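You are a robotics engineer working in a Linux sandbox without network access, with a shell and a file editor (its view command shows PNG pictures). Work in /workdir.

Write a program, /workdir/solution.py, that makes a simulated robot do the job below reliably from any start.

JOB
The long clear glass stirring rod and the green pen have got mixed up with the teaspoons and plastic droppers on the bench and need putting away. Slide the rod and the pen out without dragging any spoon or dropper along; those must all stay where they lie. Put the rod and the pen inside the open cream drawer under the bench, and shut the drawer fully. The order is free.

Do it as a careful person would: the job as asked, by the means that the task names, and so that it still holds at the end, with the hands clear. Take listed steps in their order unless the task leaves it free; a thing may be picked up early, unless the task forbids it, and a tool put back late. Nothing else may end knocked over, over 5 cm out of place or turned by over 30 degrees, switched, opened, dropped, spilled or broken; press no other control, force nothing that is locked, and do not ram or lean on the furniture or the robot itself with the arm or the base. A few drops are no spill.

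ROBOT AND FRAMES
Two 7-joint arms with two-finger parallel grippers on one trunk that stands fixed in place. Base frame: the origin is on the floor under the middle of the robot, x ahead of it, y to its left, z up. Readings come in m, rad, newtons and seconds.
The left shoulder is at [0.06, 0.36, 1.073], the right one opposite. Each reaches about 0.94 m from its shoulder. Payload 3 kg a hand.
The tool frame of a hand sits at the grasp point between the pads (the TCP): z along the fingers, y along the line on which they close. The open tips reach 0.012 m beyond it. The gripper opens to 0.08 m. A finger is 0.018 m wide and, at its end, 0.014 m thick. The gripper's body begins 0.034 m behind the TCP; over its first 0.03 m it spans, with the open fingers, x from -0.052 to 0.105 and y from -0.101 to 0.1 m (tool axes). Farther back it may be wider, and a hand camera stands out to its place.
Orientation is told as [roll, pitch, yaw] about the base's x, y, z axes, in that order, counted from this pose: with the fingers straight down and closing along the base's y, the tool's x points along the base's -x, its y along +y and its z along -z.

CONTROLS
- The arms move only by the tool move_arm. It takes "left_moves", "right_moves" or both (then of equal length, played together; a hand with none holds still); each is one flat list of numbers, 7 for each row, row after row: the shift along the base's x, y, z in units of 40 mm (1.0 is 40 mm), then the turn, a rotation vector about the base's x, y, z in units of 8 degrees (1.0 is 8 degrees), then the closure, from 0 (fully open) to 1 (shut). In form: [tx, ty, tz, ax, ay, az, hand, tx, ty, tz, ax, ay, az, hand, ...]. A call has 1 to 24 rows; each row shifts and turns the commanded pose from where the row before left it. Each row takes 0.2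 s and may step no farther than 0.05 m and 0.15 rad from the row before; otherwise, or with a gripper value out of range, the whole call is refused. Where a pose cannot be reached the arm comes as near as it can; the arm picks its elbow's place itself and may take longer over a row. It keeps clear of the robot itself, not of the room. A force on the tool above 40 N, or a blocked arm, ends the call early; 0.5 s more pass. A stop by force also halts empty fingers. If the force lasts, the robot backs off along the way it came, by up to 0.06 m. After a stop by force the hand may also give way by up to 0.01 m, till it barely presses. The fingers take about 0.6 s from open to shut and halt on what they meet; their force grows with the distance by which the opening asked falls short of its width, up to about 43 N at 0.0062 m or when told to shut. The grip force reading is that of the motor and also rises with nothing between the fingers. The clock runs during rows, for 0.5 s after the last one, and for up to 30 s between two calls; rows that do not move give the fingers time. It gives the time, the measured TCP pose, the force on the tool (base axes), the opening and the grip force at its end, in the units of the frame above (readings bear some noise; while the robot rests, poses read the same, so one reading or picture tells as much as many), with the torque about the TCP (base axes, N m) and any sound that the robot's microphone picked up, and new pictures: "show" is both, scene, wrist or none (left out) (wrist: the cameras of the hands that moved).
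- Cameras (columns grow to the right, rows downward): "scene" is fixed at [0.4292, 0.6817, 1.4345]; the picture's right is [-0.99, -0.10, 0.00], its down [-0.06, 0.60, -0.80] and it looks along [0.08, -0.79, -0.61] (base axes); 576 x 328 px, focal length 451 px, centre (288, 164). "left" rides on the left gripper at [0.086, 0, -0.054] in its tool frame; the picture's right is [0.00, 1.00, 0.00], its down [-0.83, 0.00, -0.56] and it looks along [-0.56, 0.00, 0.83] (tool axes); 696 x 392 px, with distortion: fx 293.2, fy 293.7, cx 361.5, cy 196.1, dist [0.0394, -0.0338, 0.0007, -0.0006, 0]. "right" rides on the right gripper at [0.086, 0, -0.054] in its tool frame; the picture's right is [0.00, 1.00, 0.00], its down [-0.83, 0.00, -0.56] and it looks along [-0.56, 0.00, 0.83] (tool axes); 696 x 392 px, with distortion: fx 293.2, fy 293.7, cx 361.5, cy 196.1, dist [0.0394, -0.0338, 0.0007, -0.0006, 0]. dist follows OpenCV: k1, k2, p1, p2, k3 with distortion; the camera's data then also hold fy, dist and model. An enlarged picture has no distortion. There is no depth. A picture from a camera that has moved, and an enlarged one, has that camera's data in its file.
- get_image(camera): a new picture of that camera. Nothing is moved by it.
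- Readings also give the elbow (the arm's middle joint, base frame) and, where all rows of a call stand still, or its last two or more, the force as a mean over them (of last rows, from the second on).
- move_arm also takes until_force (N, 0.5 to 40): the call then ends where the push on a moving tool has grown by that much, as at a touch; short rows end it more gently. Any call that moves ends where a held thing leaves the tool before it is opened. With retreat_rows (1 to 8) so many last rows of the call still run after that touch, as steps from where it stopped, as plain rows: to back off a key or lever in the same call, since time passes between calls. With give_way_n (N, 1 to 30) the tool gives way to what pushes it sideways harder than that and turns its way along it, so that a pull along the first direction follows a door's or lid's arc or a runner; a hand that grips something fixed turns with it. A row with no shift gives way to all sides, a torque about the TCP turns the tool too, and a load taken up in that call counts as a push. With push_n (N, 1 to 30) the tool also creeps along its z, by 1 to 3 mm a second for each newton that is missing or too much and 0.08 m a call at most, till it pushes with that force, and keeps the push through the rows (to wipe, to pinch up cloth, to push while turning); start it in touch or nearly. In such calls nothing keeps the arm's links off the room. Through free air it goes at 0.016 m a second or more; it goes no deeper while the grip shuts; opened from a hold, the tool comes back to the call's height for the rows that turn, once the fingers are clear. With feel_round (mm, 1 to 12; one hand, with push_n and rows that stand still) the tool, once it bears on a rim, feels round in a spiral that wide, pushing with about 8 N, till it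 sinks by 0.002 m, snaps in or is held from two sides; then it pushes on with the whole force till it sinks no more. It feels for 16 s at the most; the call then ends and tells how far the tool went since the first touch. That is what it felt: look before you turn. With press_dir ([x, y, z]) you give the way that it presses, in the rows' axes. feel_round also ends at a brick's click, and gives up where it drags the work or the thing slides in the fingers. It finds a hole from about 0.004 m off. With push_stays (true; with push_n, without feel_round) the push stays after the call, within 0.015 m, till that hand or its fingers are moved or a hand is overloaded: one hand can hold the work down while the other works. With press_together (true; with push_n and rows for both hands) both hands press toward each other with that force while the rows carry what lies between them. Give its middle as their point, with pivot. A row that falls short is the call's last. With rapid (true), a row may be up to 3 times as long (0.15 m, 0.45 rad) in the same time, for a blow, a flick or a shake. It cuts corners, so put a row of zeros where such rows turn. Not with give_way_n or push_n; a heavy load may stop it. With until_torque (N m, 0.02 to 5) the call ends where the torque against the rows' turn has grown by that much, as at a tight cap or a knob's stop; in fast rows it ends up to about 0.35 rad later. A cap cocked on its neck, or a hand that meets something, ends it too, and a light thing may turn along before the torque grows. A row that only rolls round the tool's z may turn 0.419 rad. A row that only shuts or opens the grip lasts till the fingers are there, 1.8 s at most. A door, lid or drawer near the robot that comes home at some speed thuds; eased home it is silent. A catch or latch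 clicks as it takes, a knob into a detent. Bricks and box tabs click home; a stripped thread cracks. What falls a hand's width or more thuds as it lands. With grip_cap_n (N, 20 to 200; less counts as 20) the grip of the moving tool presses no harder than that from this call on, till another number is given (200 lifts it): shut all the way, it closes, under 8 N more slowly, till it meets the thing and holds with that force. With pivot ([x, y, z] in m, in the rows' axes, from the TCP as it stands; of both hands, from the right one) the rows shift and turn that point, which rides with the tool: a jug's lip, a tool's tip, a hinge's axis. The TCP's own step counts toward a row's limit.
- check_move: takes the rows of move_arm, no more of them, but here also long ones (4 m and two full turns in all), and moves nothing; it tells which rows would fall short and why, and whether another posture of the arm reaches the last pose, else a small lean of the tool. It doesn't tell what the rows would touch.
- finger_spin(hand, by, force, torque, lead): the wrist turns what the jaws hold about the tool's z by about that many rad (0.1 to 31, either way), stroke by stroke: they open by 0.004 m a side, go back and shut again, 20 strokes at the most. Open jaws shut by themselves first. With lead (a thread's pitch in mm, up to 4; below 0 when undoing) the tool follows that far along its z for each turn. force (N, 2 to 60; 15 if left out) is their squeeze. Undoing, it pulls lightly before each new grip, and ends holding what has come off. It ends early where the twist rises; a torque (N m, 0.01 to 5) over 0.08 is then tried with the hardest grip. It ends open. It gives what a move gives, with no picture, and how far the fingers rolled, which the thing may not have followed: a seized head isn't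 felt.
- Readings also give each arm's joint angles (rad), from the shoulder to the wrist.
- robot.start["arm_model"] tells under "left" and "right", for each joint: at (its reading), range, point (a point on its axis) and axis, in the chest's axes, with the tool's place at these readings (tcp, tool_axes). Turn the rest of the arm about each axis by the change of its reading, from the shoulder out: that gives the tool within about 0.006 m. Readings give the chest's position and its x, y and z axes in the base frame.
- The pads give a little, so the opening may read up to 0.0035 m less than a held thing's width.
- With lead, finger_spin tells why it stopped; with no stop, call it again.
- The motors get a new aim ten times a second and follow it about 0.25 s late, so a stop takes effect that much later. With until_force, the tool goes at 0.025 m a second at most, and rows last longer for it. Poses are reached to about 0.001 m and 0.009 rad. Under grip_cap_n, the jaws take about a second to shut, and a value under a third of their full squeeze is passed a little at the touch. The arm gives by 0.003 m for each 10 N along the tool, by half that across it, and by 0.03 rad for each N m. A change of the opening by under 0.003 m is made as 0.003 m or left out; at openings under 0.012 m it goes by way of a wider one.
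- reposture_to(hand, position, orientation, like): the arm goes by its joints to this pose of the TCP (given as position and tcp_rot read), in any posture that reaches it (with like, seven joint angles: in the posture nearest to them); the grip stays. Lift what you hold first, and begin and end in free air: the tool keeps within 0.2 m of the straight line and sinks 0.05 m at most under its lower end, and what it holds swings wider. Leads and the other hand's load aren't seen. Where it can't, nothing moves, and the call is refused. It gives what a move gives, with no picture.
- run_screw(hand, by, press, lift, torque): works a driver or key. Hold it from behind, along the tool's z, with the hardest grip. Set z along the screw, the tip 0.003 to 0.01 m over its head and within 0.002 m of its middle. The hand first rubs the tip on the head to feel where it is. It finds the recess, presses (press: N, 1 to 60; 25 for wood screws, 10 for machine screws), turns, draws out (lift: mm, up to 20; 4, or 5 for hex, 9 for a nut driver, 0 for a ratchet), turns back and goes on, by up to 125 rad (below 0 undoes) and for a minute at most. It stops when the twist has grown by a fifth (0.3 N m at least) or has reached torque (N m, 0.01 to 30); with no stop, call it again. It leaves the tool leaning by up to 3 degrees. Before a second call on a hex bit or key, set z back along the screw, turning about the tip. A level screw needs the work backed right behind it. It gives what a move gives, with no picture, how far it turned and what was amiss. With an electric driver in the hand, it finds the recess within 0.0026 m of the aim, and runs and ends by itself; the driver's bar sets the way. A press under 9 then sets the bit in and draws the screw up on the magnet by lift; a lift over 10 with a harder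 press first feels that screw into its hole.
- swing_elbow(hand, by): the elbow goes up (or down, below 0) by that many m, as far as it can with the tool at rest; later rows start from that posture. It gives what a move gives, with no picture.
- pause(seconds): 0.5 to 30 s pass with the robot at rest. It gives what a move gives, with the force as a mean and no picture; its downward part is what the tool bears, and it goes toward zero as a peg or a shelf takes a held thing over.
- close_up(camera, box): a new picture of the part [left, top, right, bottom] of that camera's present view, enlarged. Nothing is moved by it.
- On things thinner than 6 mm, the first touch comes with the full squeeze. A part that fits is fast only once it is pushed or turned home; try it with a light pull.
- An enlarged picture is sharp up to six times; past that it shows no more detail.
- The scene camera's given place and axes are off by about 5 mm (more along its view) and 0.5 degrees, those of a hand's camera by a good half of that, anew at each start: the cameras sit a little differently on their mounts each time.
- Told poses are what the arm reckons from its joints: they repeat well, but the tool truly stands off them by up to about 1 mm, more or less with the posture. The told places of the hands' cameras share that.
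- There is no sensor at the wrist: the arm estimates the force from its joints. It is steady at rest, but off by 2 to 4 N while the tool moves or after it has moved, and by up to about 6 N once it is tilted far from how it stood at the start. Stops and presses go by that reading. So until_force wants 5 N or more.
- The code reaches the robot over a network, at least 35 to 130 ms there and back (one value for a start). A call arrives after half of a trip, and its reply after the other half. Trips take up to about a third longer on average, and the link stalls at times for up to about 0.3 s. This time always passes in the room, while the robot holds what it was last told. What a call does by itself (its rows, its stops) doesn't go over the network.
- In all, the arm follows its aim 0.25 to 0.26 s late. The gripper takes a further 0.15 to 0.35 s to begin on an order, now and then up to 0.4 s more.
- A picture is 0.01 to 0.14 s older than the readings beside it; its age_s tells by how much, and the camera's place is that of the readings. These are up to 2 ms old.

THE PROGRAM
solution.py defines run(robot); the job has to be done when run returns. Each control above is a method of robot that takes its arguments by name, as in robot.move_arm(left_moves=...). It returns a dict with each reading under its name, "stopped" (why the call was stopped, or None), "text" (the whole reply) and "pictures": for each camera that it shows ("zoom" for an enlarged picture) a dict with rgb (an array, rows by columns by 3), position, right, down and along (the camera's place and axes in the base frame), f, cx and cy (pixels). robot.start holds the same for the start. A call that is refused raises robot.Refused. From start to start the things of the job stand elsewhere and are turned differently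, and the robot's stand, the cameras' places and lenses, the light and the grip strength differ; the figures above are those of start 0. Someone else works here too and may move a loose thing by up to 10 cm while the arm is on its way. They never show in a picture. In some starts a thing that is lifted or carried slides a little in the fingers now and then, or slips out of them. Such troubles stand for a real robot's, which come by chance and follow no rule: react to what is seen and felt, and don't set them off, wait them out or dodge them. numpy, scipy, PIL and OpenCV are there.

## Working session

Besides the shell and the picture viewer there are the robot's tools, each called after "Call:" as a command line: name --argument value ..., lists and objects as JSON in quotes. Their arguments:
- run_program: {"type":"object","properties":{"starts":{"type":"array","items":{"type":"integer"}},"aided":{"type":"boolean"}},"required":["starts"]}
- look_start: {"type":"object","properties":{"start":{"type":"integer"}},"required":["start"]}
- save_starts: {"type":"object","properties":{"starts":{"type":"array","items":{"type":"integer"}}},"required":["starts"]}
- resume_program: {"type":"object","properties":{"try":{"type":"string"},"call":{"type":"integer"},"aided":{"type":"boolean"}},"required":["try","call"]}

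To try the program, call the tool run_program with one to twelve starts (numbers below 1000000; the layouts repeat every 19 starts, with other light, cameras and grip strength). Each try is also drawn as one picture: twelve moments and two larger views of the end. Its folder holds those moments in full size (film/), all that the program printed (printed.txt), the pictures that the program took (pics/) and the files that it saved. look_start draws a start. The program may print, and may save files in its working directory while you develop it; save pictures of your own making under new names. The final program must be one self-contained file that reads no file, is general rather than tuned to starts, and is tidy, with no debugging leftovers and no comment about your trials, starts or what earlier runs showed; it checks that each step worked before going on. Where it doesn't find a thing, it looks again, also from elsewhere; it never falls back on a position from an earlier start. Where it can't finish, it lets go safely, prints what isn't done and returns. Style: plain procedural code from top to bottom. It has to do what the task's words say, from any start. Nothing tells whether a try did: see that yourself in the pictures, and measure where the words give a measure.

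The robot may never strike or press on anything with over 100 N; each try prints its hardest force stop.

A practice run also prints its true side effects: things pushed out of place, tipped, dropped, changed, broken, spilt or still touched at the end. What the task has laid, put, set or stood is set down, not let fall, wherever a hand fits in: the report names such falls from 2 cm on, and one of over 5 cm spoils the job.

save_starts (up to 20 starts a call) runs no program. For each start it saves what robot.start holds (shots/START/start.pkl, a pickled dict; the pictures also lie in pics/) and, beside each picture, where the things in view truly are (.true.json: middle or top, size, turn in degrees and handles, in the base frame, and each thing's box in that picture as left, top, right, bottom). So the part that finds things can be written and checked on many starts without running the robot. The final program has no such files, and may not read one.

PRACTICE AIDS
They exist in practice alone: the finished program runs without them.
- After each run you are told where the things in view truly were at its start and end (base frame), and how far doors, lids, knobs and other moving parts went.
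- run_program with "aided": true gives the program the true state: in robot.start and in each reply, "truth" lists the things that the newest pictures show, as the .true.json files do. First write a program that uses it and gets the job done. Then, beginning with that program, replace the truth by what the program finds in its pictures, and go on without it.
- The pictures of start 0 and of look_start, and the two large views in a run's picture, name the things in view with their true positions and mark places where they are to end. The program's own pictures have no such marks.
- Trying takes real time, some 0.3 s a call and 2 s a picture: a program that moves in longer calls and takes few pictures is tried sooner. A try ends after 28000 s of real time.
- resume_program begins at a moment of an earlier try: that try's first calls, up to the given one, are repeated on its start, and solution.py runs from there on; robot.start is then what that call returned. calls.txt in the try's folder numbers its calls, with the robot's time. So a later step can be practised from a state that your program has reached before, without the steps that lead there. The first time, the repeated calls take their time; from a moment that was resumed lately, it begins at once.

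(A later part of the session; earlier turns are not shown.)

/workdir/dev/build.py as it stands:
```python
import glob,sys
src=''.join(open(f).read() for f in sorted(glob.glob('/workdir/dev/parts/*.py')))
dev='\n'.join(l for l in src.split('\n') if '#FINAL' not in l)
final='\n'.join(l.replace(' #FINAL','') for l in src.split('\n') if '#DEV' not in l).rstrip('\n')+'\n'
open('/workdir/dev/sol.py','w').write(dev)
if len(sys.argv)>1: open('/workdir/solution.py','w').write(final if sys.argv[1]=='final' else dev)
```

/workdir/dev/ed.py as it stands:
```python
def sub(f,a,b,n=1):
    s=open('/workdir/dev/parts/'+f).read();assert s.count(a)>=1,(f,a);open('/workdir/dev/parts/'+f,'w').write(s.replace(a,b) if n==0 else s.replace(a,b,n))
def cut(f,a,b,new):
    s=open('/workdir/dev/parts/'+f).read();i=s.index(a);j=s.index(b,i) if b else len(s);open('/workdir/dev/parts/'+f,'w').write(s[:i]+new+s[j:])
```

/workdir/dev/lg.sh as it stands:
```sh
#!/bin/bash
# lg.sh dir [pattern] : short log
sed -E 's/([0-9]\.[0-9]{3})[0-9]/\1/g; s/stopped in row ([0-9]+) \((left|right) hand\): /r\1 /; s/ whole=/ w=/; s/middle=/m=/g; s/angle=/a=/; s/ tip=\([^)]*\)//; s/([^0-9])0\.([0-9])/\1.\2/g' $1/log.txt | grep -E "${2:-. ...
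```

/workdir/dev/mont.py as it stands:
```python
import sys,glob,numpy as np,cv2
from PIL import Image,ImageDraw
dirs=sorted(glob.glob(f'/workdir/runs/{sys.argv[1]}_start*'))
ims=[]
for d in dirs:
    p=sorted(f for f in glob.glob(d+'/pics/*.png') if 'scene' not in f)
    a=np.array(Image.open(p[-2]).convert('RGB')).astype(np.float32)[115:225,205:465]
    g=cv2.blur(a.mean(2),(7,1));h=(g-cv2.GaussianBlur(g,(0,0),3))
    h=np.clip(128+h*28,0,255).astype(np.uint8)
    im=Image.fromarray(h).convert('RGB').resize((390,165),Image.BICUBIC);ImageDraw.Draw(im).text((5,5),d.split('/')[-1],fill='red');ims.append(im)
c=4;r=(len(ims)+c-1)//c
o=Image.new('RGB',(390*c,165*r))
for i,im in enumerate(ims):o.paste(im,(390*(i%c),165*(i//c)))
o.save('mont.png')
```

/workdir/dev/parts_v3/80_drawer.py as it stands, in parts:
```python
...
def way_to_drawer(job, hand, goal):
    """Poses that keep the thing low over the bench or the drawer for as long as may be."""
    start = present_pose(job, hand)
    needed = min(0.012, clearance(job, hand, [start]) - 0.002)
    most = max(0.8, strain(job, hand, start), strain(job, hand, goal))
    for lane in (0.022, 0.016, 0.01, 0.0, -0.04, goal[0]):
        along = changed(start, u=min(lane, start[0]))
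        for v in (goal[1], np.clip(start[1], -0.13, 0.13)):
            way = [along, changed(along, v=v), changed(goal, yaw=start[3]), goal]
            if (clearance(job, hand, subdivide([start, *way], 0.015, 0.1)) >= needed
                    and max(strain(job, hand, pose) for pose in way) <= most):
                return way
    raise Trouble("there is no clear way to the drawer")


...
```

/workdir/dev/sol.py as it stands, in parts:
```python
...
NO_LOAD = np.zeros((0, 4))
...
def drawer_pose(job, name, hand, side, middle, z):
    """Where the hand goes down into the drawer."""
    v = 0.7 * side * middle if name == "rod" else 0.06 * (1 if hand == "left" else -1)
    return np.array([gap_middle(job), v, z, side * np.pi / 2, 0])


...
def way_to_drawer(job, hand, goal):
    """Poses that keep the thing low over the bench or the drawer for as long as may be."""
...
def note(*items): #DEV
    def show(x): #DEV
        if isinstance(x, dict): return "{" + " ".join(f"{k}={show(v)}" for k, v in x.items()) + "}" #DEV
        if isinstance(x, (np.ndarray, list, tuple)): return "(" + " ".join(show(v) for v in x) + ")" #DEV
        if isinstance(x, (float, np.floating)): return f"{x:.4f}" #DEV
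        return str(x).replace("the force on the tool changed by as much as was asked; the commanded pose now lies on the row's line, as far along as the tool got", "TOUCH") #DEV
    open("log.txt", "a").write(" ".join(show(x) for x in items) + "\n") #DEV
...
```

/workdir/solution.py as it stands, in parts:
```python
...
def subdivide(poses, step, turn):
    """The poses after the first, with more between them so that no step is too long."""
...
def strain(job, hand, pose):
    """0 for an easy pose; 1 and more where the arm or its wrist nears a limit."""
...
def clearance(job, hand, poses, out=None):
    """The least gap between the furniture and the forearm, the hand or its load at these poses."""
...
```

View /workdir/dev/mont.png

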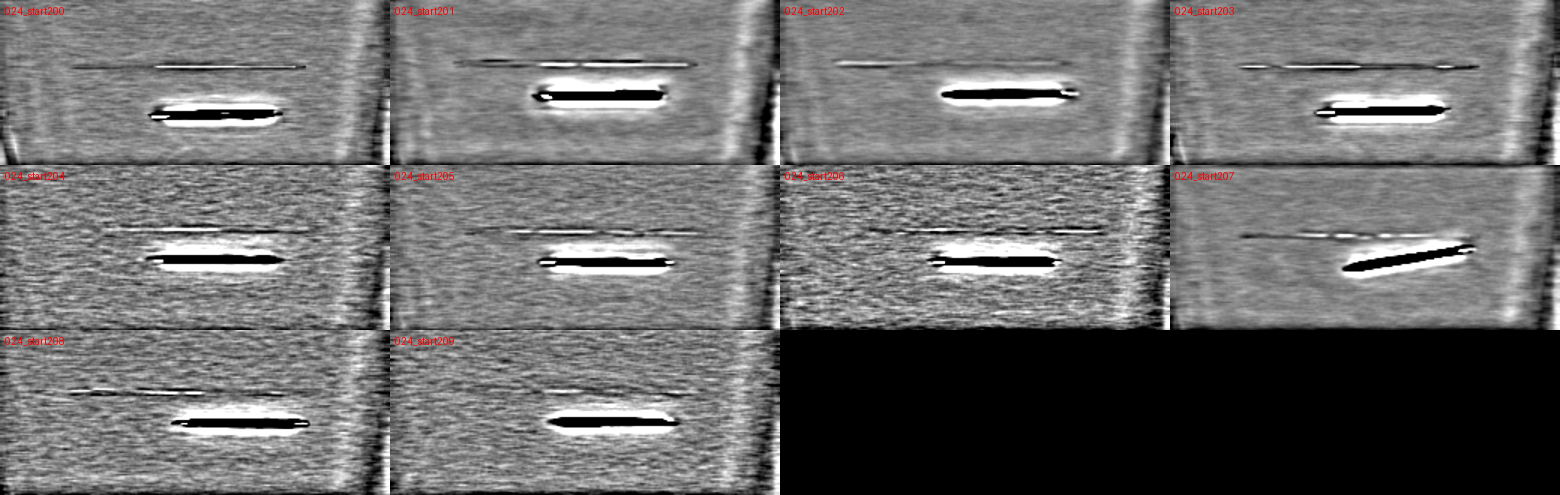

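Call:
run_program --starts '[210,211,212,213,214,215,216,217,218,50226]'

```text
start 210: the program ran to its end; ended at 190 s after 110 calls; force stops 0; side effects: none; picture: runs/025_start210/film.png
truly, at the start (base frame, m): stirring rod middle [0.772, 0.228, 0.803], turned -39.0 degrees; valves drawer middle [0.622, 0.099, 0.622], slid to 0.25 (shut 0.0, open 0.38); pen middle [0.443, 0.433, 0.805], turned -45.0 degrees; teaspoon middle [0.578, 0.37, 0.807], turned -35.0 degrees; dropper middle [0.862, 0.289, 0.807], turned 64.0 degrees; left instrument stand zero dial middle [0.677, 0.37, 1.174], turned to 120.0 degrees (shut 0.0, open 240.0); left instrument stand range dial middle [0.716, 0.331, 1.174], turned to 0.0 degrees (shut 0.0, open 240.0); dropper middle [0.457, 0.49, 0.807], turned -55.0 degrees; teaspoon middle [0.334, 0.55, 0.807], turned -25.0 degrees; left instrument stand flow dial middle [0.702, 0.317, 0.86], turned to 0.0 degrees (shut 0.0, open 240.0)
truly, at the end (base frame, m): valves drawer middle [0.799, 0.276, 0.622], slid to 0.0 (shut 0.0, open 0.38); teaspoon middle [0.578, 0.37, 0.807], turned -35.0 degrees; dropper middle [0.862, 0.289, 0.807], turned 64.0 degrees; teaspoon middle [0.779, 0.105, 0.807], turned 115.0 degrees; left instrument stand flow dial middle [0.702, 0.317, 0.86], turned to 0.0 degrees (shut 0.0, open 240.0); left instrument stand range dial middle [0.716, 0.331, 1.174], turned to 0.0 degrees (shut 0.0, open 240.0); left instrument stand zero dial middle [0.677, 0.37, 1.174], turned to 120.0 degrees (shut 0.0, open 240.0)
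truly, parts that move: valves drawer slides from 0 (shut) to 380 (open) mm: 250 at the start, -0 to 306.1 on the way, 0 at the end; left instrument stand zero dial turns from 0 (shut) to 240 (open) degrees: 120 at the start, 120 to 120 on the way, 120 at the end; left instrument stand range dial turns from 0 (shut) to 240 (open) degrees: 0 at the start, 0 to 0 on the way, 0 at the end; left instrument stand flow dial turns from 0 (shut) to 240 (open) degrees: 0 at the start, 0 to 0 on the way, 0 at the end
Setback: there is no clear way to the drawer.
The rod and the pen are in the drawer, and the drawer is shut.

start 211: the program ran to its end; ended at 192 s after 105 calls; force stops 0; side effects: none; picture: runs/025_start211/film.png
truly, at the start (base frame, m): stirring rod middle [0.786, -0.233, 0.803], turned 70.0 degrees; valves drawer middle [0.56, -0.17, 0.622], slid to 0.25 (shut 0.0, open 0.38); pen middle [0.667, -0.069, 0.805], turned 83.0 degrees; teaspoon middle [0.72, -0.024, 0.807], turned -80.0 degrees; dropper middle [0.9, -0.307, 0.807], turned 100.0 degrees; dropper middle [0.72, 0.146, 0.807], turned -100.0 degrees; teaspoon middle [0.675, 0.276, 0.807], turned -70.0 degrees; left instrument stand flow dial middle [0.77, -0.072, 0.86], turned to 0.0 degrees (shut 0.0, open 240.0); teaspoon middle [0.675, -0.354, 0.807], turned 70.0 degrees
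truly, at the end (base frame, m): valves drawer middle [0.81, -0.17, 0.622], slid to -0.0 (shut 0.0, open 0.38); teaspoon middle [0.72, -0.024, 0.807], turned -80.0 degrees; dropper middle [0.9, -0.307, 0.807], turned 100.0 degrees; teaspoon middle [0.675, -0.354, 0.807], turned 70.0 degrees; dropper middle [0.72, 0.146, 0.807], turned -100.0 degrees
truly, parts that move: valves drawer slides from 0 (shut) to 380 (open) mm: 250 at the start, -0 to 308.2 on the way, -0 at the end; left instrument stand flow dial turns from 0 (shut) to 240 (open) degrees: 0 at the start, 0 to 0 on the way, 0 at the end; eluents cupboard door turns from 0 (shut) to 100 (open) degrees: 0 at the start, 0 to 0 on the way, 0 at the end
Setback: the pen no longer lies where it was seen.
The rod and the pen are in the drawer, and the drawer is shut.

start 212: the program ran to its end; ended at 147 s after 83 calls; force stops 0; side effects: none; picture: runs/025_start212/film.png
truly, at the start (base frame, m): stirring rod middle [0.72, -0.012, 0.803], turned -90.0 degrees; valves drawer middle [0.61, -0.12, 0.622], slid to 0.25 (shut 0.0, open 0.38); pen middle [0.72, 0.238, 0.805], turned -90.0 degrees; teaspoon middle [0.77, 0.098, 0.807], turned -80.0 degrees; dropper middle [0.88, -0.263, 0.807], turned 75.0 degrees; teaspoon middle [0.725, -0.232, 0.807], turned 70.0 degrees; dropper middle [0.77, 0.268, 0.807], turned -100.0 degrees; teaspoon middle [0.725, 0.398, 0.807], turned -70.0 degrees; left instrument stand flow dial middle [0.82, -0.022, 0.86], turned to 0.0 degrees (shut 0.0, open 240.0); left instrument stand range dial middle [0.84, -0.022, 1.174], turned to 0.0 degrees (shut 0.0, open 240.0); left instrument stand zero dial middle [0.84, 0.033, 1.174], turned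 to 120.0 degrees (shut 0.0, open 240.0)
truly, at the end (base frame, m): valves drawer middle [0.86, -0.12, 0.622], slid to 0.0 (shut 0.0, open 0.38); teaspoon middle [0.77, 0.098, 0.807], turned -80.0 degrees; dropper middle [0.88, -0.263, 0.807], turned 75.0 degrees; teaspoon middle [0.725, -0.232, 0.807], turned 70.0 degrees; left instrument stand flow dial middle [0.82, -0.022, 0.86], turned to 0.0 degrees (shut 0.0, open 240.0); left instrument stand range dial middle [0.84, -0.022, 1.174], turned to 0.0 degrees (shut 0.0, open 240.0); left instrument stand zero dial middle [0.84, 0.033, 1.174], turned to 120.0 degrees (shut 0.0, open 240.0)
truly, parts that move: valves drawer slides from 0 (shut) to 380 (open) mm: 250 at the start, -0 to 302.8 on the way, 0 at the end; left instrument stand flow dial turns from 0 (shut) to 240 (open) degrees: 0 at the start, 0 to 0 on the way, 0 at the end; left instrument stand range dial turns from 0 (shut) to 240 (open) degrees: 0 at the start, 0 to 0 on the way, 0 at the end; left instrument stand zero dial turns from 0 (shut) to 240 (open) degrees: 120 at the start, 120 to 120 on the way, 120 at the end
The rod and the pen are in the drawer, and the drawer is shut.

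start 213: the program ran to its end; ended at 163 s after 86 calls; force stops 0; side effects: none; picture: runs/025_start213/film.png
truly, at the start (base frame, m): stirring rod middle [0.672, 0.134, 0.803], turned -45.0 degrees; valves drawer middle [0.693, -0.042, 0.622], slid to 0.25 (shut 0.0, open 0.38); pen middle [0.508, 0.26, 0.805], turned 136.0 degrees; teaspoon middle [0.653, 0.226, 0.807], turned -39.0 degrees; dropper middle [0.779, 0.098, 0.807], turned -53.0 degrees; dropper middle [0.51, 0.367, 0.807], turned -55.0 degrees; teaspoon middle [0.386, 0.427, 0.807], turned -25.0 degrees; left instrument stand zero dial middle [0.747, 0.228, 1.174], turned to 120.0 degrees (shut 0.0, open 240.0); left instrument stand range dial middle [0.786, 0.189, 1.174], turned to 0.0 degrees (shut 0.0, open 240.0); left instrument stand flow dial middle [0.772, 0.175, 0.86], turned to 0.0 degrees (shut 0.0, open 240.0)
truly, at the end (base frame, m): stirring rod middle [0.856, 0.13, 0.587], turned -45.0 degrees; valves drawer middle [0.87, 0.134, 0.622], slid to 0.0 (shut 0.0, open 0.38); pen middle [0.841, 0.197, 0.588], turned 135.0 degrees; teaspoon middle [0.653, 0.226, 0.807], turned -39.0 degrees; dropper middle [0.779, 0.098, 0.807], turned -53.0 degrees; teaspoon middle [0.386, 0.427, 0.807], turned -25.0 degrees; dropper middle [0.51, 0.367, 0.807], turned -55.0 degrees; teaspoon middle [0.832, -0.018, 0.807], turned 115.0 degrees; left instrument stand flow dial middle [0.772, 0.175, 0.86], turned to 0.0 degrees (shut 0.0, open 240.0); left instrument stand range dial middle [0.786, 0.189, 1.174], turned to 0.0 degrees (shut 0.0, open 240.0); left instrument stand zero dial middle [0.747, 0.228, 1.174], turned to 120.0 degrees (shut 0.0, open 240.0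)
truly, parts that move: valves drawer slides from 0 (shut) to 380 (open) mm: 250 at the start, -0 to 308.9 on the way, 0 at the end; left instrument stand zero dial turns from 0 (shut) to 240 (open) degrees: 120 at the start, 120 to 120 on the way, 120 at the end; left instrument stand range dial turns from 0 (shut) to 240 (open) degrees: 0 at the start, 0 to 0 on the way, 0 at the end; left instrument stand flow dial turns from 0 (shut) to 240 (open) degrees: 0 at the start, 0 to 0 on the way, 0 at the end; eluents cupboard door turns from 0 (shut) to 100 (open) degrees: 0 at the start, 0 to 0 on the way, 0 at the end
The rod and the pen are in the drawer, and the drawer is shut.

start 214: the program ran to its end; ended at 152 s after 85 calls; force stops 0; side effects: none; picture: runs/025_start214/film.png
truly, at the start (base frame, m): stirring rod middle [0.67, -0.176, 0.803], turned -90.0 degrees; valves drawer middle [0.56, -0.22, 0.622], slid to 0.25 (shut 0.0, open 0.38); pen middle [0.637, 0.061, 0.805], turned -93.0 degrees; teaspoon middle [0.79, -0.246, 0.807], turned -85.0 degrees; dropper middle [0.729, -0.166, 0.807], turned 85.0 degrees; dropper middle [0.72, 0.104, 0.807], turned -100.0 degrees; left instrument stand flow dial middle [0.77, -0.122, 0.86], turned to 0.0 degrees (shut 0.0, open 240.0); teaspoon middle [0.675, 0.234, 0.807], turned -70.0 degrees; teaspoon middle [0.675, -0.396, 0.807], turned 70.0 degrees
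truly, at the end (base frame, m): valves drawer middle [0.81, -0.22, 0.622], slid to 0.0 (shut 0.0, open 0.38); teaspoon middle [0.79, -0.246, 0.807], turned -85.0 degrees; dropper middle [0.729, -0.166, 0.807], turned 85.0 degrees; teaspoon middle [0.675, -0.396, 0.807], turned 70.0 degrees
truly, parts that move: valves drawer slides from 0 (shut) to 380 (open) mm: 250 at the start, -0 to 307.8 on the way, 0 at the end; left instrument stand flow dial turns from 0 (shut) to 240 (open) degrees: 0 at the start, 0 to 0 on the way, 0 at the end; eluents cupboard door turns from 0 (shut) to 100 (open) degrees: 0 at the start, 0 to 0 on the way, 0 at the end
The rod and the pen are in the drawer, and the drawer is shut.

start 215: the program ran to its end; ended at 144 s after 83 calls; force stops 0; side effects: none; picture: runs/025_start215/film.png
truly, at the start (base frame, m): stirring rod middle [0.62, -0.1, 0.803], turned -90.0 degrees; valves drawer middle [0.51, -0.17, 0.622], slid to 0.25 (shut 0.0, open 0.38); pen middle [0.62, 0.15, 0.805], turned -90.0 degrees; teaspoon middle [0.67, 0.01, 0.807], turned -80.0 degrees; dropper middle [0.775, -0.164, 0.807], turned 14.0 degrees; teaspoon middle [0.625, -0.32, 0.807], turned 70.0 degrees; dropper middle [0.67, 0.18, 0.807], turned -100.0 degrees; teaspoon middle [0.625, 0.31, 0.807], turned -70.0 degrees; bottle cap middle [0.74, -0.696, 0.963], turned -90.0 degrees; left instrument stand flow dial middle [0.72, -0.072, 0.86], turned to 0.0 degrees (shut 0.0, open 240.0); lab bottle middle [0.74, -0.696, 0.892], turned -90.0 degrees; carbonate eluent line middle [0.777, -0.762, 0.957]
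truly, at the end (base frame, m): valves drawer middle [0.76, -0.17, 0.622], slid to -0.0 (shut 0.0, open 0.38); teaspoon middle [0.67, 0.01, 0.807], turned -80.0 degrees; dropper middle [0.775, -0.164, 0.807], turned 14.0 degrees; teaspoon middle [0.625, -0.32, 0.807], turned 70.0 degrees; left instrument stand flow dial middle [0.72, -0.072, 0.86], turned to 0.0 degrees (shut 0.0, open 240.0)
truly, parts that move: valves drawer slides from 0 (shut) to 380 (open) mm: 250 at the start, -0 to 307.5 on the way, -0 at the end; left instrument stand flow dial turns from 0 (shut) to 240 (open) degrees: 0 at the start, 0 to 0 on the way, 0 at the end; eluents cupboard door turns from 0 (shut) to 100 (open) degrees: 0 at the start, 0 to 0 on the way, 0 at the end
The rod and the pen are in the drawer, and the drawer is shut.

start 216: the program ran to its end; ended at 162 s after 93 calls; force stops 0; side effects: none; picture: runs/025_start216/film.png
truly, at the start (base frame, m): stirring rod middle [0.676, -0.074, 0.803], turned -91.0 degrees; valves drawer middle [0.61, -0.17, 0.622], slid to 0.25 (shut 0.0, open 0.38); pen middle [0.691, 0.144, 0.805], turned -94.0 degrees; teaspoon middle [0.729, -0.092, 0.807], turned -79.0 degrees; dropper middle [0.945, -0.335, 0.807], turned 51.0 degrees; dropper middle [0.77, 0.178, 0.807], turned -100.0 degrees; teaspoon middle [0.725, 0.308, 0.807], turned -70.0 degrees; left instrument stand zero dial middle [0.84, -0.017, 1.174], turned to 120.0 degrees (shut 0.0, open 240.0); left instrument stand flow dial middle [0.82, -0.072, 0.86], turned to 0.0 degrees (shut 0.0, open 240.0); left instrument stand range dial middle [0.84, -0.072, 1.174], turned to 0.0 degrees (shut 0.0, open 240.0); teaspoon middle [0.725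, -0.322, 0.807], turned 70.0 degrees
truly, at the end (base frame, m): stirring rod middle [0.846, -0.165, 0.587], turned -91.0 degrees; valves drawer middle [0.86, -0.17, 0.622], slid to 0.0 (shut 0.0, open 0.38); pen middle [0.882, -0.134, 0.589], turned -88.0 degrees; teaspoon middle [0.729, -0.092, 0.807], turned -79.0 degrees; dropper middle [0.945, -0.335, 0.807], turned 51.0 degrees; teaspoon middle [0.725, -0.322, 0.807], turned 70.0 degrees; left instrument stand flow dial middle [0.82, -0.072, 0.86], turned to 0.0 degrees (shut 0.0, open 240.0); left instrument stand range dial middle [0.84, -0.072, 1.174], turned to 0.0 degrees (shut 0.0, open 240.0); left instrument stand zero dial middle [0.84, -0.017, 1.174], turned to 120.0 degrees (shut 0.0, open 240.0)
truly, parts that move: valves drawer slides from 0 (shut) to 380 (open) mm: 250 at the start, -0 to 303.4 on the way, 0 at the end; left instrument stand zero dial turns from 0 (shut) to 240 (open) degrees: 120 at the start, 120 to 120 on the way, 120 at the end; left instrument stand flow dial turns from 0 (shut) to 240 (open) degrees: 0 at the start, 0 to 0 on the way, 0 at the end; left instrument stand range dial turns from 0 (shut) to 240 (open) degrees: 0 at the start, 0 to 0 on the way, 0 at the end; eluents cupboard door turns from 0 (shut) to 100 (open) degrees: 0 at the start, 0 to 0 on the way, 0 at the end
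The rod and the pen are in the drawer, and the drawer is shut.

start 217: the program ran to its end; ended at 150 s after 85 calls; force stops 0; side effects: none; picture: runs/025_start217/film.png
truly, at the start (base frame, m): stirring rod middle [0.67, -0.024, 0.803], turned -90.0 degrees; valves drawer middle [0.56, -0.17, 0.622], slid to 0.25 (shut 0.0, open 0.38); pen middle [0.639, 0.172, 0.805], turned 85.0 degrees; teaspoon middle [0.717, 0.037, 0.807], turned 86.0 degrees; dropper middle [0.81, -0.209, 0.807], turned 60.0 degrees; teaspoon middle [0.675, -0.244, 0.807], turned 70.0 degrees; dropper middle [0.72, 0.256, 0.807], turned -100.0 degrees; teaspoon middle [0.675, 0.386, 0.807], turned -70.0 degrees; left instrument stand flow dial middle [0.77, -0.072, 0.86], turned to 0.0 degrees (shut 0.0, open 240.0); supply box middle [0.762, -0.255, 0.61], turned -85.0 degrees; bottle cap middle [0.79, -0.696, 0.963], turned -90.0 degrees; conductivity meter middle [0.805, -0.591, 1.276], turned -90.0 degrees
truly, at the end (base frame, m): valves drawer middle [0.81, -0.17, 0.622], slid to 0.0 (shut 0.0, open 0.38); teaspoon middle [0.717, 0.037, 0.807], turned 86.0 degrees; dropper middle [0.81, -0.209, 0.807], turned 60.0 degrees; teaspoon middle [0.675, -0.244, 0.807], turned 70.0 degrees; left instrument stand flow dial middle [0.77, -0.072, 0.86], turned to 0.0 degrees (shut 0.0, open 240.0); left instrument stand range dial middle [0.79, -0.072, 1.174], turned to 0.0 degrees (shut 0.0, open 240.0); left instrument stand zero dial middle [0.79, -0.017, 1.174], turned to 120.0 degrees (shut 0.0, open 240.0)
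truly, parts that move: valves drawer slides from 0 (shut) to 380 (open) mm: 250 at the start, -0 to 305 on the way, 0 at the end; left instrument stand flow dial turns from 0 (shut) to 240 (open) degrees: 0 at the start, 0 to 0 on the way, 0 at the end; eluents cupboard door turns from 0 (shut) to 100 (open) degrees: 0 at the start, 0 to 0 on the way, 0 at the end; left instrument stand range dial turns from 0 (shut) to 240 (open) degrees: 0 at the start, 0 to 0 on the way, 0 at the end; left instrument stand zero dial turns from 0 (shut) to 240 (open) degrees: 120 at the start, 120 to 120 on the way, 120 at the end
The rod and the pen are in the drawer, and the drawer is shut.

start 218: the program ran to its end; ended at 151 s after 84 calls; force stops 0; side effects: none; picture: runs/025_start218/film.png
truly, at the start (base frame, m): stirring rod middle [0.72, -0.082, 0.803], turned -90.0 degrees; valves drawer middle [0.61, -0.17, 0.622], slid to 0.25 (shut 0.0, open 0.38); pen middle [0.688, 0.164, 0.805], turned -91.0 degrees; teaspoon middle [0.792, 0.011, 0.807], turned -116.0 degrees; dropper middle [0.911, -0.336, 0.807], turned -43.0 degrees; left instrument stand zero dial middle [0.84, -0.017, 1.174], turned to 120.0 degrees (shut 0.0, open 240.0); dropper middle [0.77, 0.198, 0.807], turned -100.0 degrees; left instrument stand range dial middle [0.84, -0.072, 1.174], turned to 0.0 degrees (shut 0.0, open 240.0); teaspoon middle [0.725, 0.328, 0.807], turned -70.0 degrees; left instrument stand flow dial middle [0.82, -0.072, 0.86], turned to 0.0 degrees (shut 0.0, open 240.0); teaspoon middle [0.725, -0.302, 0.807], turned 70.0 degrees
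truly, at the end (base frame, m): stirring rod middle [0.848, -0.147, 0.587], turned -90.0 degrees; valves drawer middle [0.86, -0.17, 0.622], slid to 0.0 (shut 0.0, open 0.38); pen middle [0.879, -0.115, 0.588], turned -90.0 degrees; teaspoon middle [0.792, 0.011, 0.807], turned -116.0 degrees; dropper middle [0.911, -0.336, 0.807], turned -43.0 degrees; teaspoon middle [0.725, -0.302, 0.807], turned 70.0 degrees; left instrument stand flow dial middle [0.82, -0.072, 0.86], turned to 0.0 degrees (shut 0.0, open 240.0); left instrument stand range dial middle [0.84, -0.072, 1.174], turned to 0.0 degrees (shut 0.0, open 240.0); left instrument stand zero dial middle [0.84, -0.017, 1.174], turned to 120.0 degrees (shut 0.0, open 240.0)
truly, parts that move: valves drawer slides from 0 (shut) to 380 (open) mm: 250 at the start, -0 to 305.7 on the way, 0 at the end; left instrument stand zero dial turns from 0 (shut) to 240 (open) degrees: 120 at the start, 120 to 120 on the way, 120 at the end; left instrument stand range dial turns from 0 (shut) to 240 (open) degrees: 0 at the start, 0 to 0 on the way, 0 at the end; left instrument stand flow dial turns from 0 (shut) to 240 (open) degrees: 0 at the start, 0 to 0 on the way, 0 at the end
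The rod and the pen are in the drawer, and the drawer is shut.

start 50226: the program ran to its end; ended at 157 s after 94 calls; force stops 0; side effects: none; picture: runs/025_start50226/film.png
truly, at the start (base frame, m): stirring rod middle [0.72, -0.082, 0.803], turned -90.0 degrees; valves drawer middle [0.61, -0.17, 0.622], slid to 0.25 (shut 0.0, open 0.38); pen middle [0.688, 0.164, 0.805], turned -91.0 degrees; teaspoon middle [0.792, 0.011, 0.807], turned -116.0 degrees; dropper middle [0.911, -0.336, 0.807], turned -43.0 degrees; teaspoon middle [0.725, -0.302, 0.807], turned 70.0 degrees; dropper middle [0.77, 0.198, 0.807], turned -100.0 degrees; left instrument stand zero dial middle [0.84, -0.017, 1.174], turned to 120.0 degrees (shut 0.0, open 240.0); teaspoon middle [0.725, 0.328, 0.807], turned -70.0 degrees; left instrument stand range dial middle [0.84, -0.072, 1.174], turned to 0.0 degrees (shut 0.0, open 240.0); left instrument stand flow dial middle [0.82, -0.072, 0.86], turned to 0.0 degrees (shut 0.0, open 240.0)
truly, at the end (base frame, m): stirring rod middle [0.847, -0.151, 0.587], turned -90.0 degrees; valves drawer middle [0.86, -0.17, 0.622], slid to 0.0 (shut 0.0, open 0.38); pen middle [0.881, -0.143, 0.587], turned -90.0 degrees; teaspoon middle [0.792, 0.011, 0.807], turned -116.0 degrees; dropper middle [0.911, -0.336, 0.807], turned -43.0 degrees; teaspoon middle [0.725, -0.302, 0.807], turned 70.0 degrees; left instrument stand flow dial middle [0.82, -0.072, 0.86], turned to 0.0 degrees (shut 0.0, open 240.0); left instrument stand range dial middle [0.84, -0.072, 1.174], turned to 0.0 degrees (shut 0.0, open 240.0); left instrument stand zero dial middle [0.84, -0.017, 1.174], turned to 120.0 degrees (shut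 0.0, open 240.0)
truly, parts that move: valves drawer slides from 0 (shut) to 380 (open) mm: 250 at the start, -0 to 304.3 on the way, 0 at the end; left instrument stand zero dial turns from 0 (shut) to 240 (open) degrees: 120 at the start, 120 to 120 on the way, 120 at the end; left instrument stand range dial turns from 0 (shut) to 240 (open) degrees: 0 at the start, 0 to 0 on the way, 0 at the end; left instrument stand flow dial turns from 0 (shut) to 240 (open) degrees: 0 at the start, 0 to 0 on the way, 0 at the end; eluents cupboard door turns from 0 (shut) to 100 (open) degrees: 0 at the start, 0 to 0 on the way, 0 at the end
Setback: the pen no longer lies where it was seen.
The rod and the pen are in the drawer, and the drawer is shut.
```

```bash
cd /workdir/dev; python3 mont.py 025; cat ../runs/025_start210/calls.txt | awk '{printf "%s:%s:%s ", $1,$2,substr($4,1,3)}'; ls ../runs/025_start210/pics/*.png | xargs -n1 basename | tr '\n' ' '
```

```text
1:4.7:mov 2:4.8:che 3:7.1:mov 4:7.2:get 5:7.6:che 6:9.6:mov 7:9.8:get 8:10.0:che 9:11.6:mov 10:13.1:mov 11:15.1:mov 12:18.9:mov 13:20.7:mov 14:20.9:che 15:22.5:mov 16:22.6:get 17:22.9:che 18:24.7:mov 19:24.8:get 20:25.6:che 21:27.6:mov 22:27.8:get 23:29.0:che 24:32.6:mov 25:32.8:get 26:34.3:mov 27:34.4:get 28:37.0:mov 29:38.0:mov 30:41.8:mov 31:42.8:mov 32:45.9:mov 33:47.3:mov 34:48.8:mov 35:50.6:mov 36:51.6:mov 37:52.6:mov 38:56.1:mov 39:57.9:mov 40:59.5:mov 41:59.7:che 42:63.3:mov 43:63.4:get 44:64.2:che 45:66.2:mov 46:66.3:get 47:67.2:che 48:70.9:mov 49:71.0:get 50:72.4:mov 51:72.5:get 52:75.5:mov 53:76.6:mov 54:80.2:mov 55:81.3:mov 56:83.5:mov 57:84.9:mov 58:86.3:mov 59:90.5:mov 60:93.7:mov 61:94.7:mov 62:98.2:mov 63:100.0:mov 64:101.4:mov 65:103.5:mov 66:103.6:che 67:107.2:mov 68:107.3:get 69:109.2:che 70:110.8:mov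 71:111.0:get 72:113.1:che 73:118.3:mov 74:118.5:get 75:120.0:mov 76:120.1:get 77:121.9:mov 78:122.9:mov 79:126.9:mov 80:127.9:mov 81:131.9:mov 82:133.2:mov 83:134.6:mov 84:137.7:mov 85:140.7:mov 86:141.7:mov 87:145.5:mov 88:147.3:mov 89:148.5:mov 90:150.6:mov 91:150.7:che 92:154.3:mov 93:154.5:get 94:154.7:che 95:156.5:mov 96:157.9:mov 97:159.9:mov 98:165.4:mov 99:170.2:mov 100:172.1:mov 101:172.2:che 102:173.6:mov 103:175.4:mov 104:180.9:mov 105:181.9:mov 106:185.3:mov 107:187.5:mov 108:187.7:che 109:189.5:mov 110:189.6:get 000_left.png 000_right.png 000_scene.png 005_left.png 008_left.png 019_left.png 023_left.png 026_left.png 030_left.png 032_left.png 053_left.png 056_left.png 060_left.png 062_left.png 084_left.png 088_left.png 092_left.png 094_left.png 115_left.png 135_left.png 
```

View /workdir/dev/mont.png

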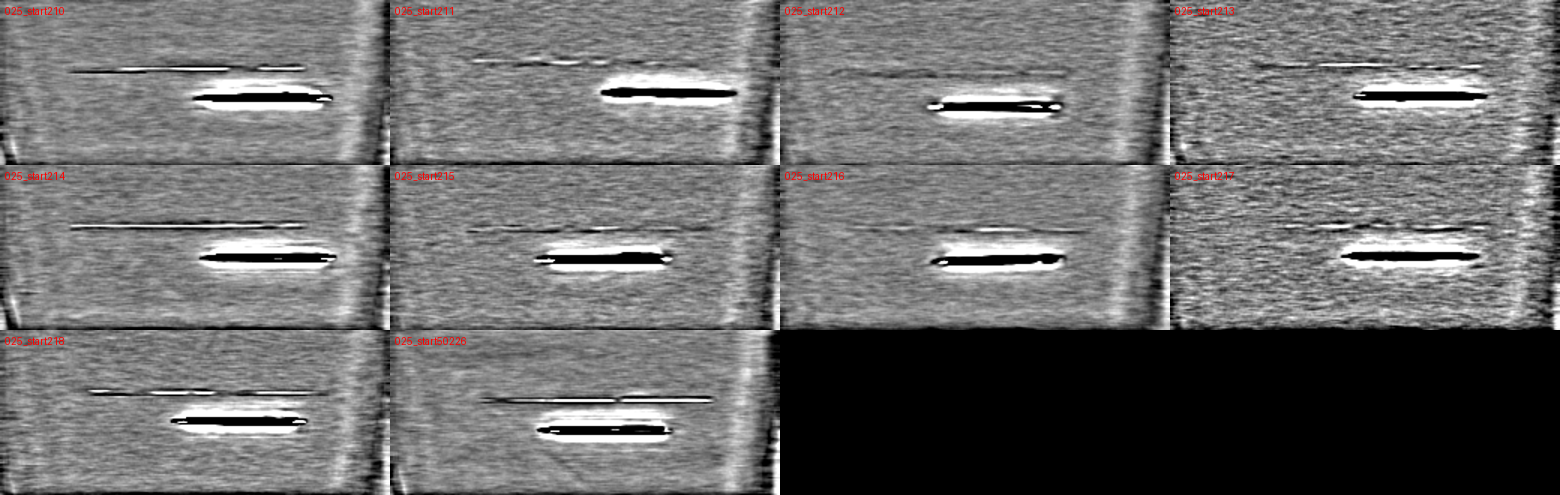

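View /workdir/runs/025_start210/film.png

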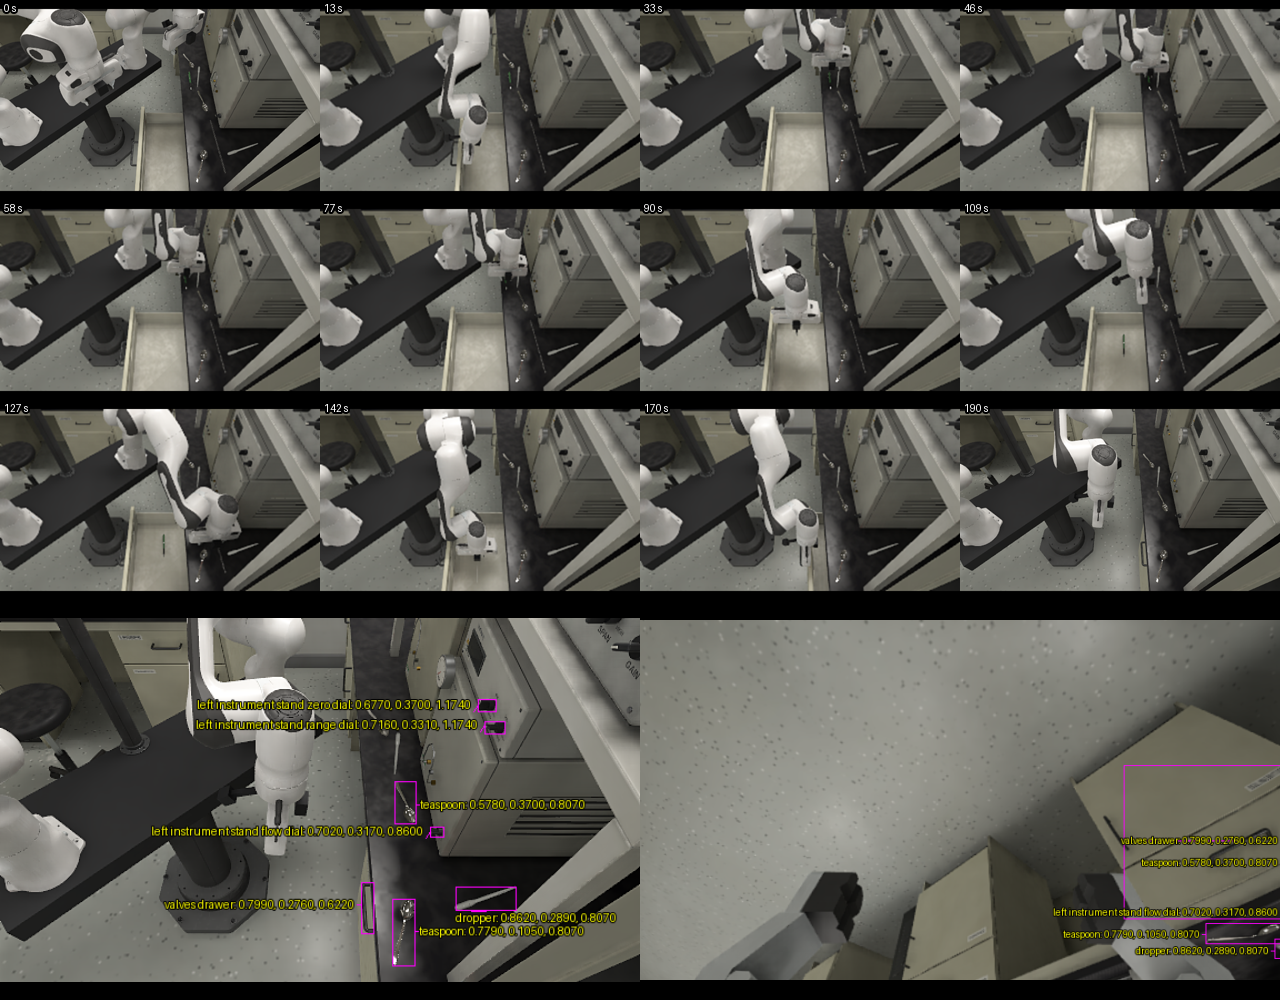

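```bash
cd /workdir/dev; cp ../solution.py final_v1.py; python3 - <<'E'
from ed import *
sub('80_drawer.py','''            if (clearance(job, hand, subdivide([start, *way], 0.015, 0.1)) >= needed
''','''            note("way", start, lane, v, needed, clearance(job, hand, subdivide([start, *way], 0.015, 0.1)), most, [strain(job, hand, pose) for pose in way]) #DEV
            if (clearance(job, hand, subdivide([start, *way], 0.015, 0.1)) >= needed
''')
E
python3 build.py dev
```

```text
(no output)
```

Call:
run_program --starts '[210]' --aided true

```text
start 210: the program ran to its end; ended at 169 s after 102 calls; force stops 0; side effects: none; picture: runs/026_start210/film.png
truly, at the start (base frame, m): stirring rod middle [0.772, 0.228, 0.803], turned -39.0 degrees; valves drawer middle [0.622, 0.099, 0.622], slid to 0.25 (shut 0.0, open 0.38); pen middle [0.443, 0.433, 0.805], turned -45.0 degrees; teaspoon middle [0.578, 0.37, 0.807], turned -35.0 degrees; dropper middle [0.862, 0.289, 0.807], turned 64.0 degrees; left instrument stand zero dial middle [0.677, 0.37, 1.174], turned to 120.0 degrees (shut 0.0, open 240.0); left instrument stand range dial middle [0.716, 0.331, 1.174], turned to 0.0 degrees (shut 0.0, open 240.0); dropper middle [0.457, 0.49, 0.807], turned -55.0 degrees; teaspoon middle [0.334, 0.55, 0.807], turned -25.0 degrees; left instrument stand flow dial middle [0.702, 0.317, 0.86], turned to 0.0 degrees (shut 0.0, open 240.0)
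truly, at the end (base frame, m): valves drawer middle [0.799, 0.276, 0.622], slid to 0.0 (shut 0.0, open 0.38); teaspoon middle [0.578, 0.37, 0.807], turned -35.0 degrees; dropper middle [0.862, 0.289, 0.807], turned 64.0 degrees; teaspoon middle [0.779, 0.105, 0.807], turned 115.0 degrees; left instrument stand flow dial middle [0.702, 0.317, 0.86], turned to 0.0 degrees (shut 0.0, open 240.0); left instrument stand range dial middle [0.716, 0.331, 1.174], turned to 0.0 degrees (shut 0.0, open 240.0); left instrument stand zero dial middle [0.677, 0.37, 1.174], turned to 120.0 degrees (shut 0.0, open 240.0)
truly, parts that move: valves drawer slides from 0 (shut) to 380 (open) mm: 250 at the start, -0 to 305.7 on the way, 0 at the end; left instrument stand zero dial turns from 0 (shut) to 240 (open) degrees: 120 at the start, 120 to 120 on the way, 120 at the end; left instrument stand range dial turns from 0 (shut) to 240 (open) degrees: 0 at the start, 0 to 0 on the way, 0 at the end; left instrument stand flow dial turns from 0 (shut) to 240 (open) degrees: 0 at the start, 0 to 0 on the way, 0 at the end
Setback: the pen no longer lies where it was seen.
The rod and the pen are in the drawer, and the drawer is shut.
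```

```bash
cd /workdir/dev; ./lg.sh ../runs/026_start210 'way|TROUBLE|MISS|^grasp|found|slide|frame' 260; cmp final_v1.py ../runs/025_start210/solution.py && echo "final_v1 = tested file"; grep -c "#DEV" ../solution.py
```

```text
frame (.663 .144 .780) .798
frame (.664 .144 .785)
found pen {m=(.052 .360) a=-.017 w=True} 3640
TROUBLE the pen no longer lies where it was seen 32.600 (.046 .400 .850 -1.585 .002) .080 ()
found pen {m=(.038 .261) a=-.018 w=True} 4610
grasp {name=pen hand=left side=-1 pose=(.021 .256 .813 -1.565 .000) opening=.055 room=.011 gap=.024 aside=.014 m=-.000 cost=1.704}
slide (.000 -.025) (.012 .010 .012)
way (.021 .231 .845 -1.565 -.005) .022 .060 .009 .011 .800 (0 0 0 0)
found rod {m=(.136 -.016) a=.096 w=True score=.396} 2560
grasp {name=rod hand=left side=-1 pose=(.105 -.005 .813 -1.466 .000) opening=.079 room=.012 gap=.023 aside=.028 m=-.013 cost=2.812}
slide (.001 -.014) (.012 .012 .012)
way (.106 -.020 .845 -1.461 -.002) .022 .009 .012 .030 .800 (0 0 0 0)
final_v1 = tested file
43
```

```bash
cd /workdir/dev; cp final_v1.py ../solution.py; cat t_g.py; cat > t_w.py <<'E'
import lib,sol,numpy as np
from sol import *
sol.note=lambda *a: print(*[np.round(x,3) if not isinstance(x,(str,dict)) else x for x in a])
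job={"frame":np.array([.664,.144,.785]),"drawer_out":.306,"hand":"left","load":NO_LOAD}
for start,mid in (([.046,.400,.845,-1.585,0],-.04),([.046,.375,.845,-1.585,0],-.04),([.03,.400,.845,-1.585,0],-.04)):
    start=np.array(start);half=.071
    job["load"]=np.array([(mid+x,0,.008,.005) for x in np.linspace(-half,half,21)])
    sol.present_pose=lambda j,h:start
    goal=drawer_pose(job,"pen","left",-1,mid,.845)
    print('START',start,'strain',strain(job,'left',start),'clear',clearance(job,'left',[start]))
    try: way_to_drawer(job,"left",goal);print('ok')
    except Trouble as t: print(t)
E
python3 t_w.py | cut -c1-170
```

```text
import lib,sol,pickle,numpy as np,v_clut,itertools,sys,time
from sol import *
f=sys.argv[1];name=sys.argv[2]
fr,me,h,r,tr=pickle.load(open(f,'rb'))
p=v_clut.look(f);v=bench_view(p);th=find_thing(v,name);cl=find_clutter(v,name,th)
job={'frame':fr,'hand':h,'load':NO_LOAD,'drawer_out':.308}
t=time.time();G=rank_grasps(job,name,th,cl);print(th,len(G),time.time()-t)
for g in G[:6]: print({k:np.round(x,3) if not isinstance(x,str) else x for k,x in g.items()}.values())
im=v_clut.show(p,name)
lib.save('r.png',cv2.resize(im,None,fx=2,fy=2))
START [ 0.046  0.4    0.845 -1.585  0.   ] strain 0.6210760536375232 clear 0.014690070691680174
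way [ 0.046  0.4    0.845 -1.585  0.   ] 0.022 0.06 0.012 0.011 0.8 [0.879 0.    0.    0.   ]
way [ 0.046  0.4    0.845 -1.585  0.   ] 0.022 0.13 0.012 0.011 0.8 [0.879 0.    0.    0.   ]
way [ 0.046  0.4    0.845 -1.585  0.   ] 0.016 0.06 0.012 0.017 0.8 [0.943 0.    0.    0.   ]
way [ 0.046  0.4    0.845 -1.585  0.   ] 0.016 0.13 0.012 0.017 0.8 [0.943 0.    0.    0.   ]
way [ 0.046  0.4    0.845 -1.585  0.   ] 0.01 0.06 0.012 0.023 0.8 [1.007 0.    0.    0.   ]
way [ 0.046  0.4    0.845 -1.585  0.   ] 0.01 0.13 0.012 0.023 0.8 [1.007 0.    0.    0.   ]
way [ 0.046  0.4    0.845 -1.585  0.   ] 0.0 0.06 0.012 0.026 0.8 [1.111 0.    0.    0.   ]
way [ 0.046  0.4    0.845 -1.585  0.   ] 0.0 0.13 0.012 0.026 0.8 [1.111 0.    0.    0.   ]
way [ 0.046  0.4    0.845 -1.585  0.   ] -0.04 0.06 0.012 0.029 0.8 [1.518 0.    0.    0.   ]
way [ 0.046  0.4    0.845 -1.585  0.   ] -0.04 0.13 0.012 0.029 0.8 [1.518 0.    0.    0.   ]
way [ 0.046  0.4    0.845 -1.585  0.   ] -0.128 0.06 0.012 0.029 0.8 [2.311 0.    0.    0.   ]
way [ 0.046  0.4    0.845 -1.585  0.   ] -0.128 0.13 0.012 0.029 0.8 [2.311 0.    0.    0.   ]
there is no clear way to the drawer
START [ 0.046  0.375  0.845 -1.585  0.   ] strain 0.46087664091549185 clear 0.01312300651874624
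way [ 0.046  0.375  0.845 -1.585  0.   ] 0.022 0.06 0.011 0.011 0.8 [0.71 0.   0.   0.  ]
way [ 0.046  0.375  0.845 -1.585  0.   ] 0.022 0.13 0.011 0.011 0.8 [0.71 0.   0.   0.  ]
way [ 0.046  0.375  0.845 -1.585  0.   ] 0.016 0.06 0.011 0.017 0.8 [0.771 0.    0.    0.   ]
ok
START [ 0.03   0.4    0.845 -1.585  0.   ] strain 0.7939389642836837 clear 0.030131975463555956
way [ 0.03   0.4    0.845 -1.585  0.   ] 0.022 0.06 0.012 0.011 0.8 [0.879 0.    0.    0.   ]
way [ 0.03   0.4    0.845 -1.585  0.   ] 0.022 0.13 0.012 0.011 0.8 [0.879 0.    0.    0.   ]
way [ 0.03   0.4    0.845 -1.585  0.   ] 0.016 0.06 0.012 0.017 0.8 [0.943 0.    0.    0.   ]
way [ 0.03   0.4    0.845 -1.585  0.   ] 0.016 0.13 0.012 0.017 0.8 [0.943 0.    0.    0.   ]
way [ 0.03   0.4    0.845 -1.585  0.   ] 0.01 0.06 0.012 0.023 0.8 [1.007 0.    0.    0.   ]
way [ 0.03   0.4    0.845 -1.585  0.   ] 0.01 0.13 0.012 0.023 0.8 [1.007 0.    0.    0.   ]
way [ 0.03   0.4    0.845 -1.585  0.   ] 0.0 0.06 0.012 0.032 0.8 [1.111 0.    0.    0.   ]
way [ 0.03   0.4    0.845 -1.585  0.   ] 0.0 0.13 0.012 0.032 0.8 [1.111 0.    0.    0.   ]
way [ 0.03   0.4    0.845 -1.585  0.   ] -0.04 0.06 0.012 0.032 0.8 [1.518 0.    0.    0.   ]
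way [ 0.03   0.4    0.845 -1.585  0.   ] -0.04 0.13 0.012 0.032 0.8 [1.518 0.    0.    0.   ]
way [ 0.03   0.4    0.845 -1.585  0.   ] -0.128 0.06 0.012 0.032 0.8 [2.311 0.    0.    0.   ]
way [ 0.03   0.4    0.845 -1.585  0.   ] -0.128 0.13 0.012 0.032 0.8 [2.311 0.    0.    0.   ]
there is no clear way to the drawer
```

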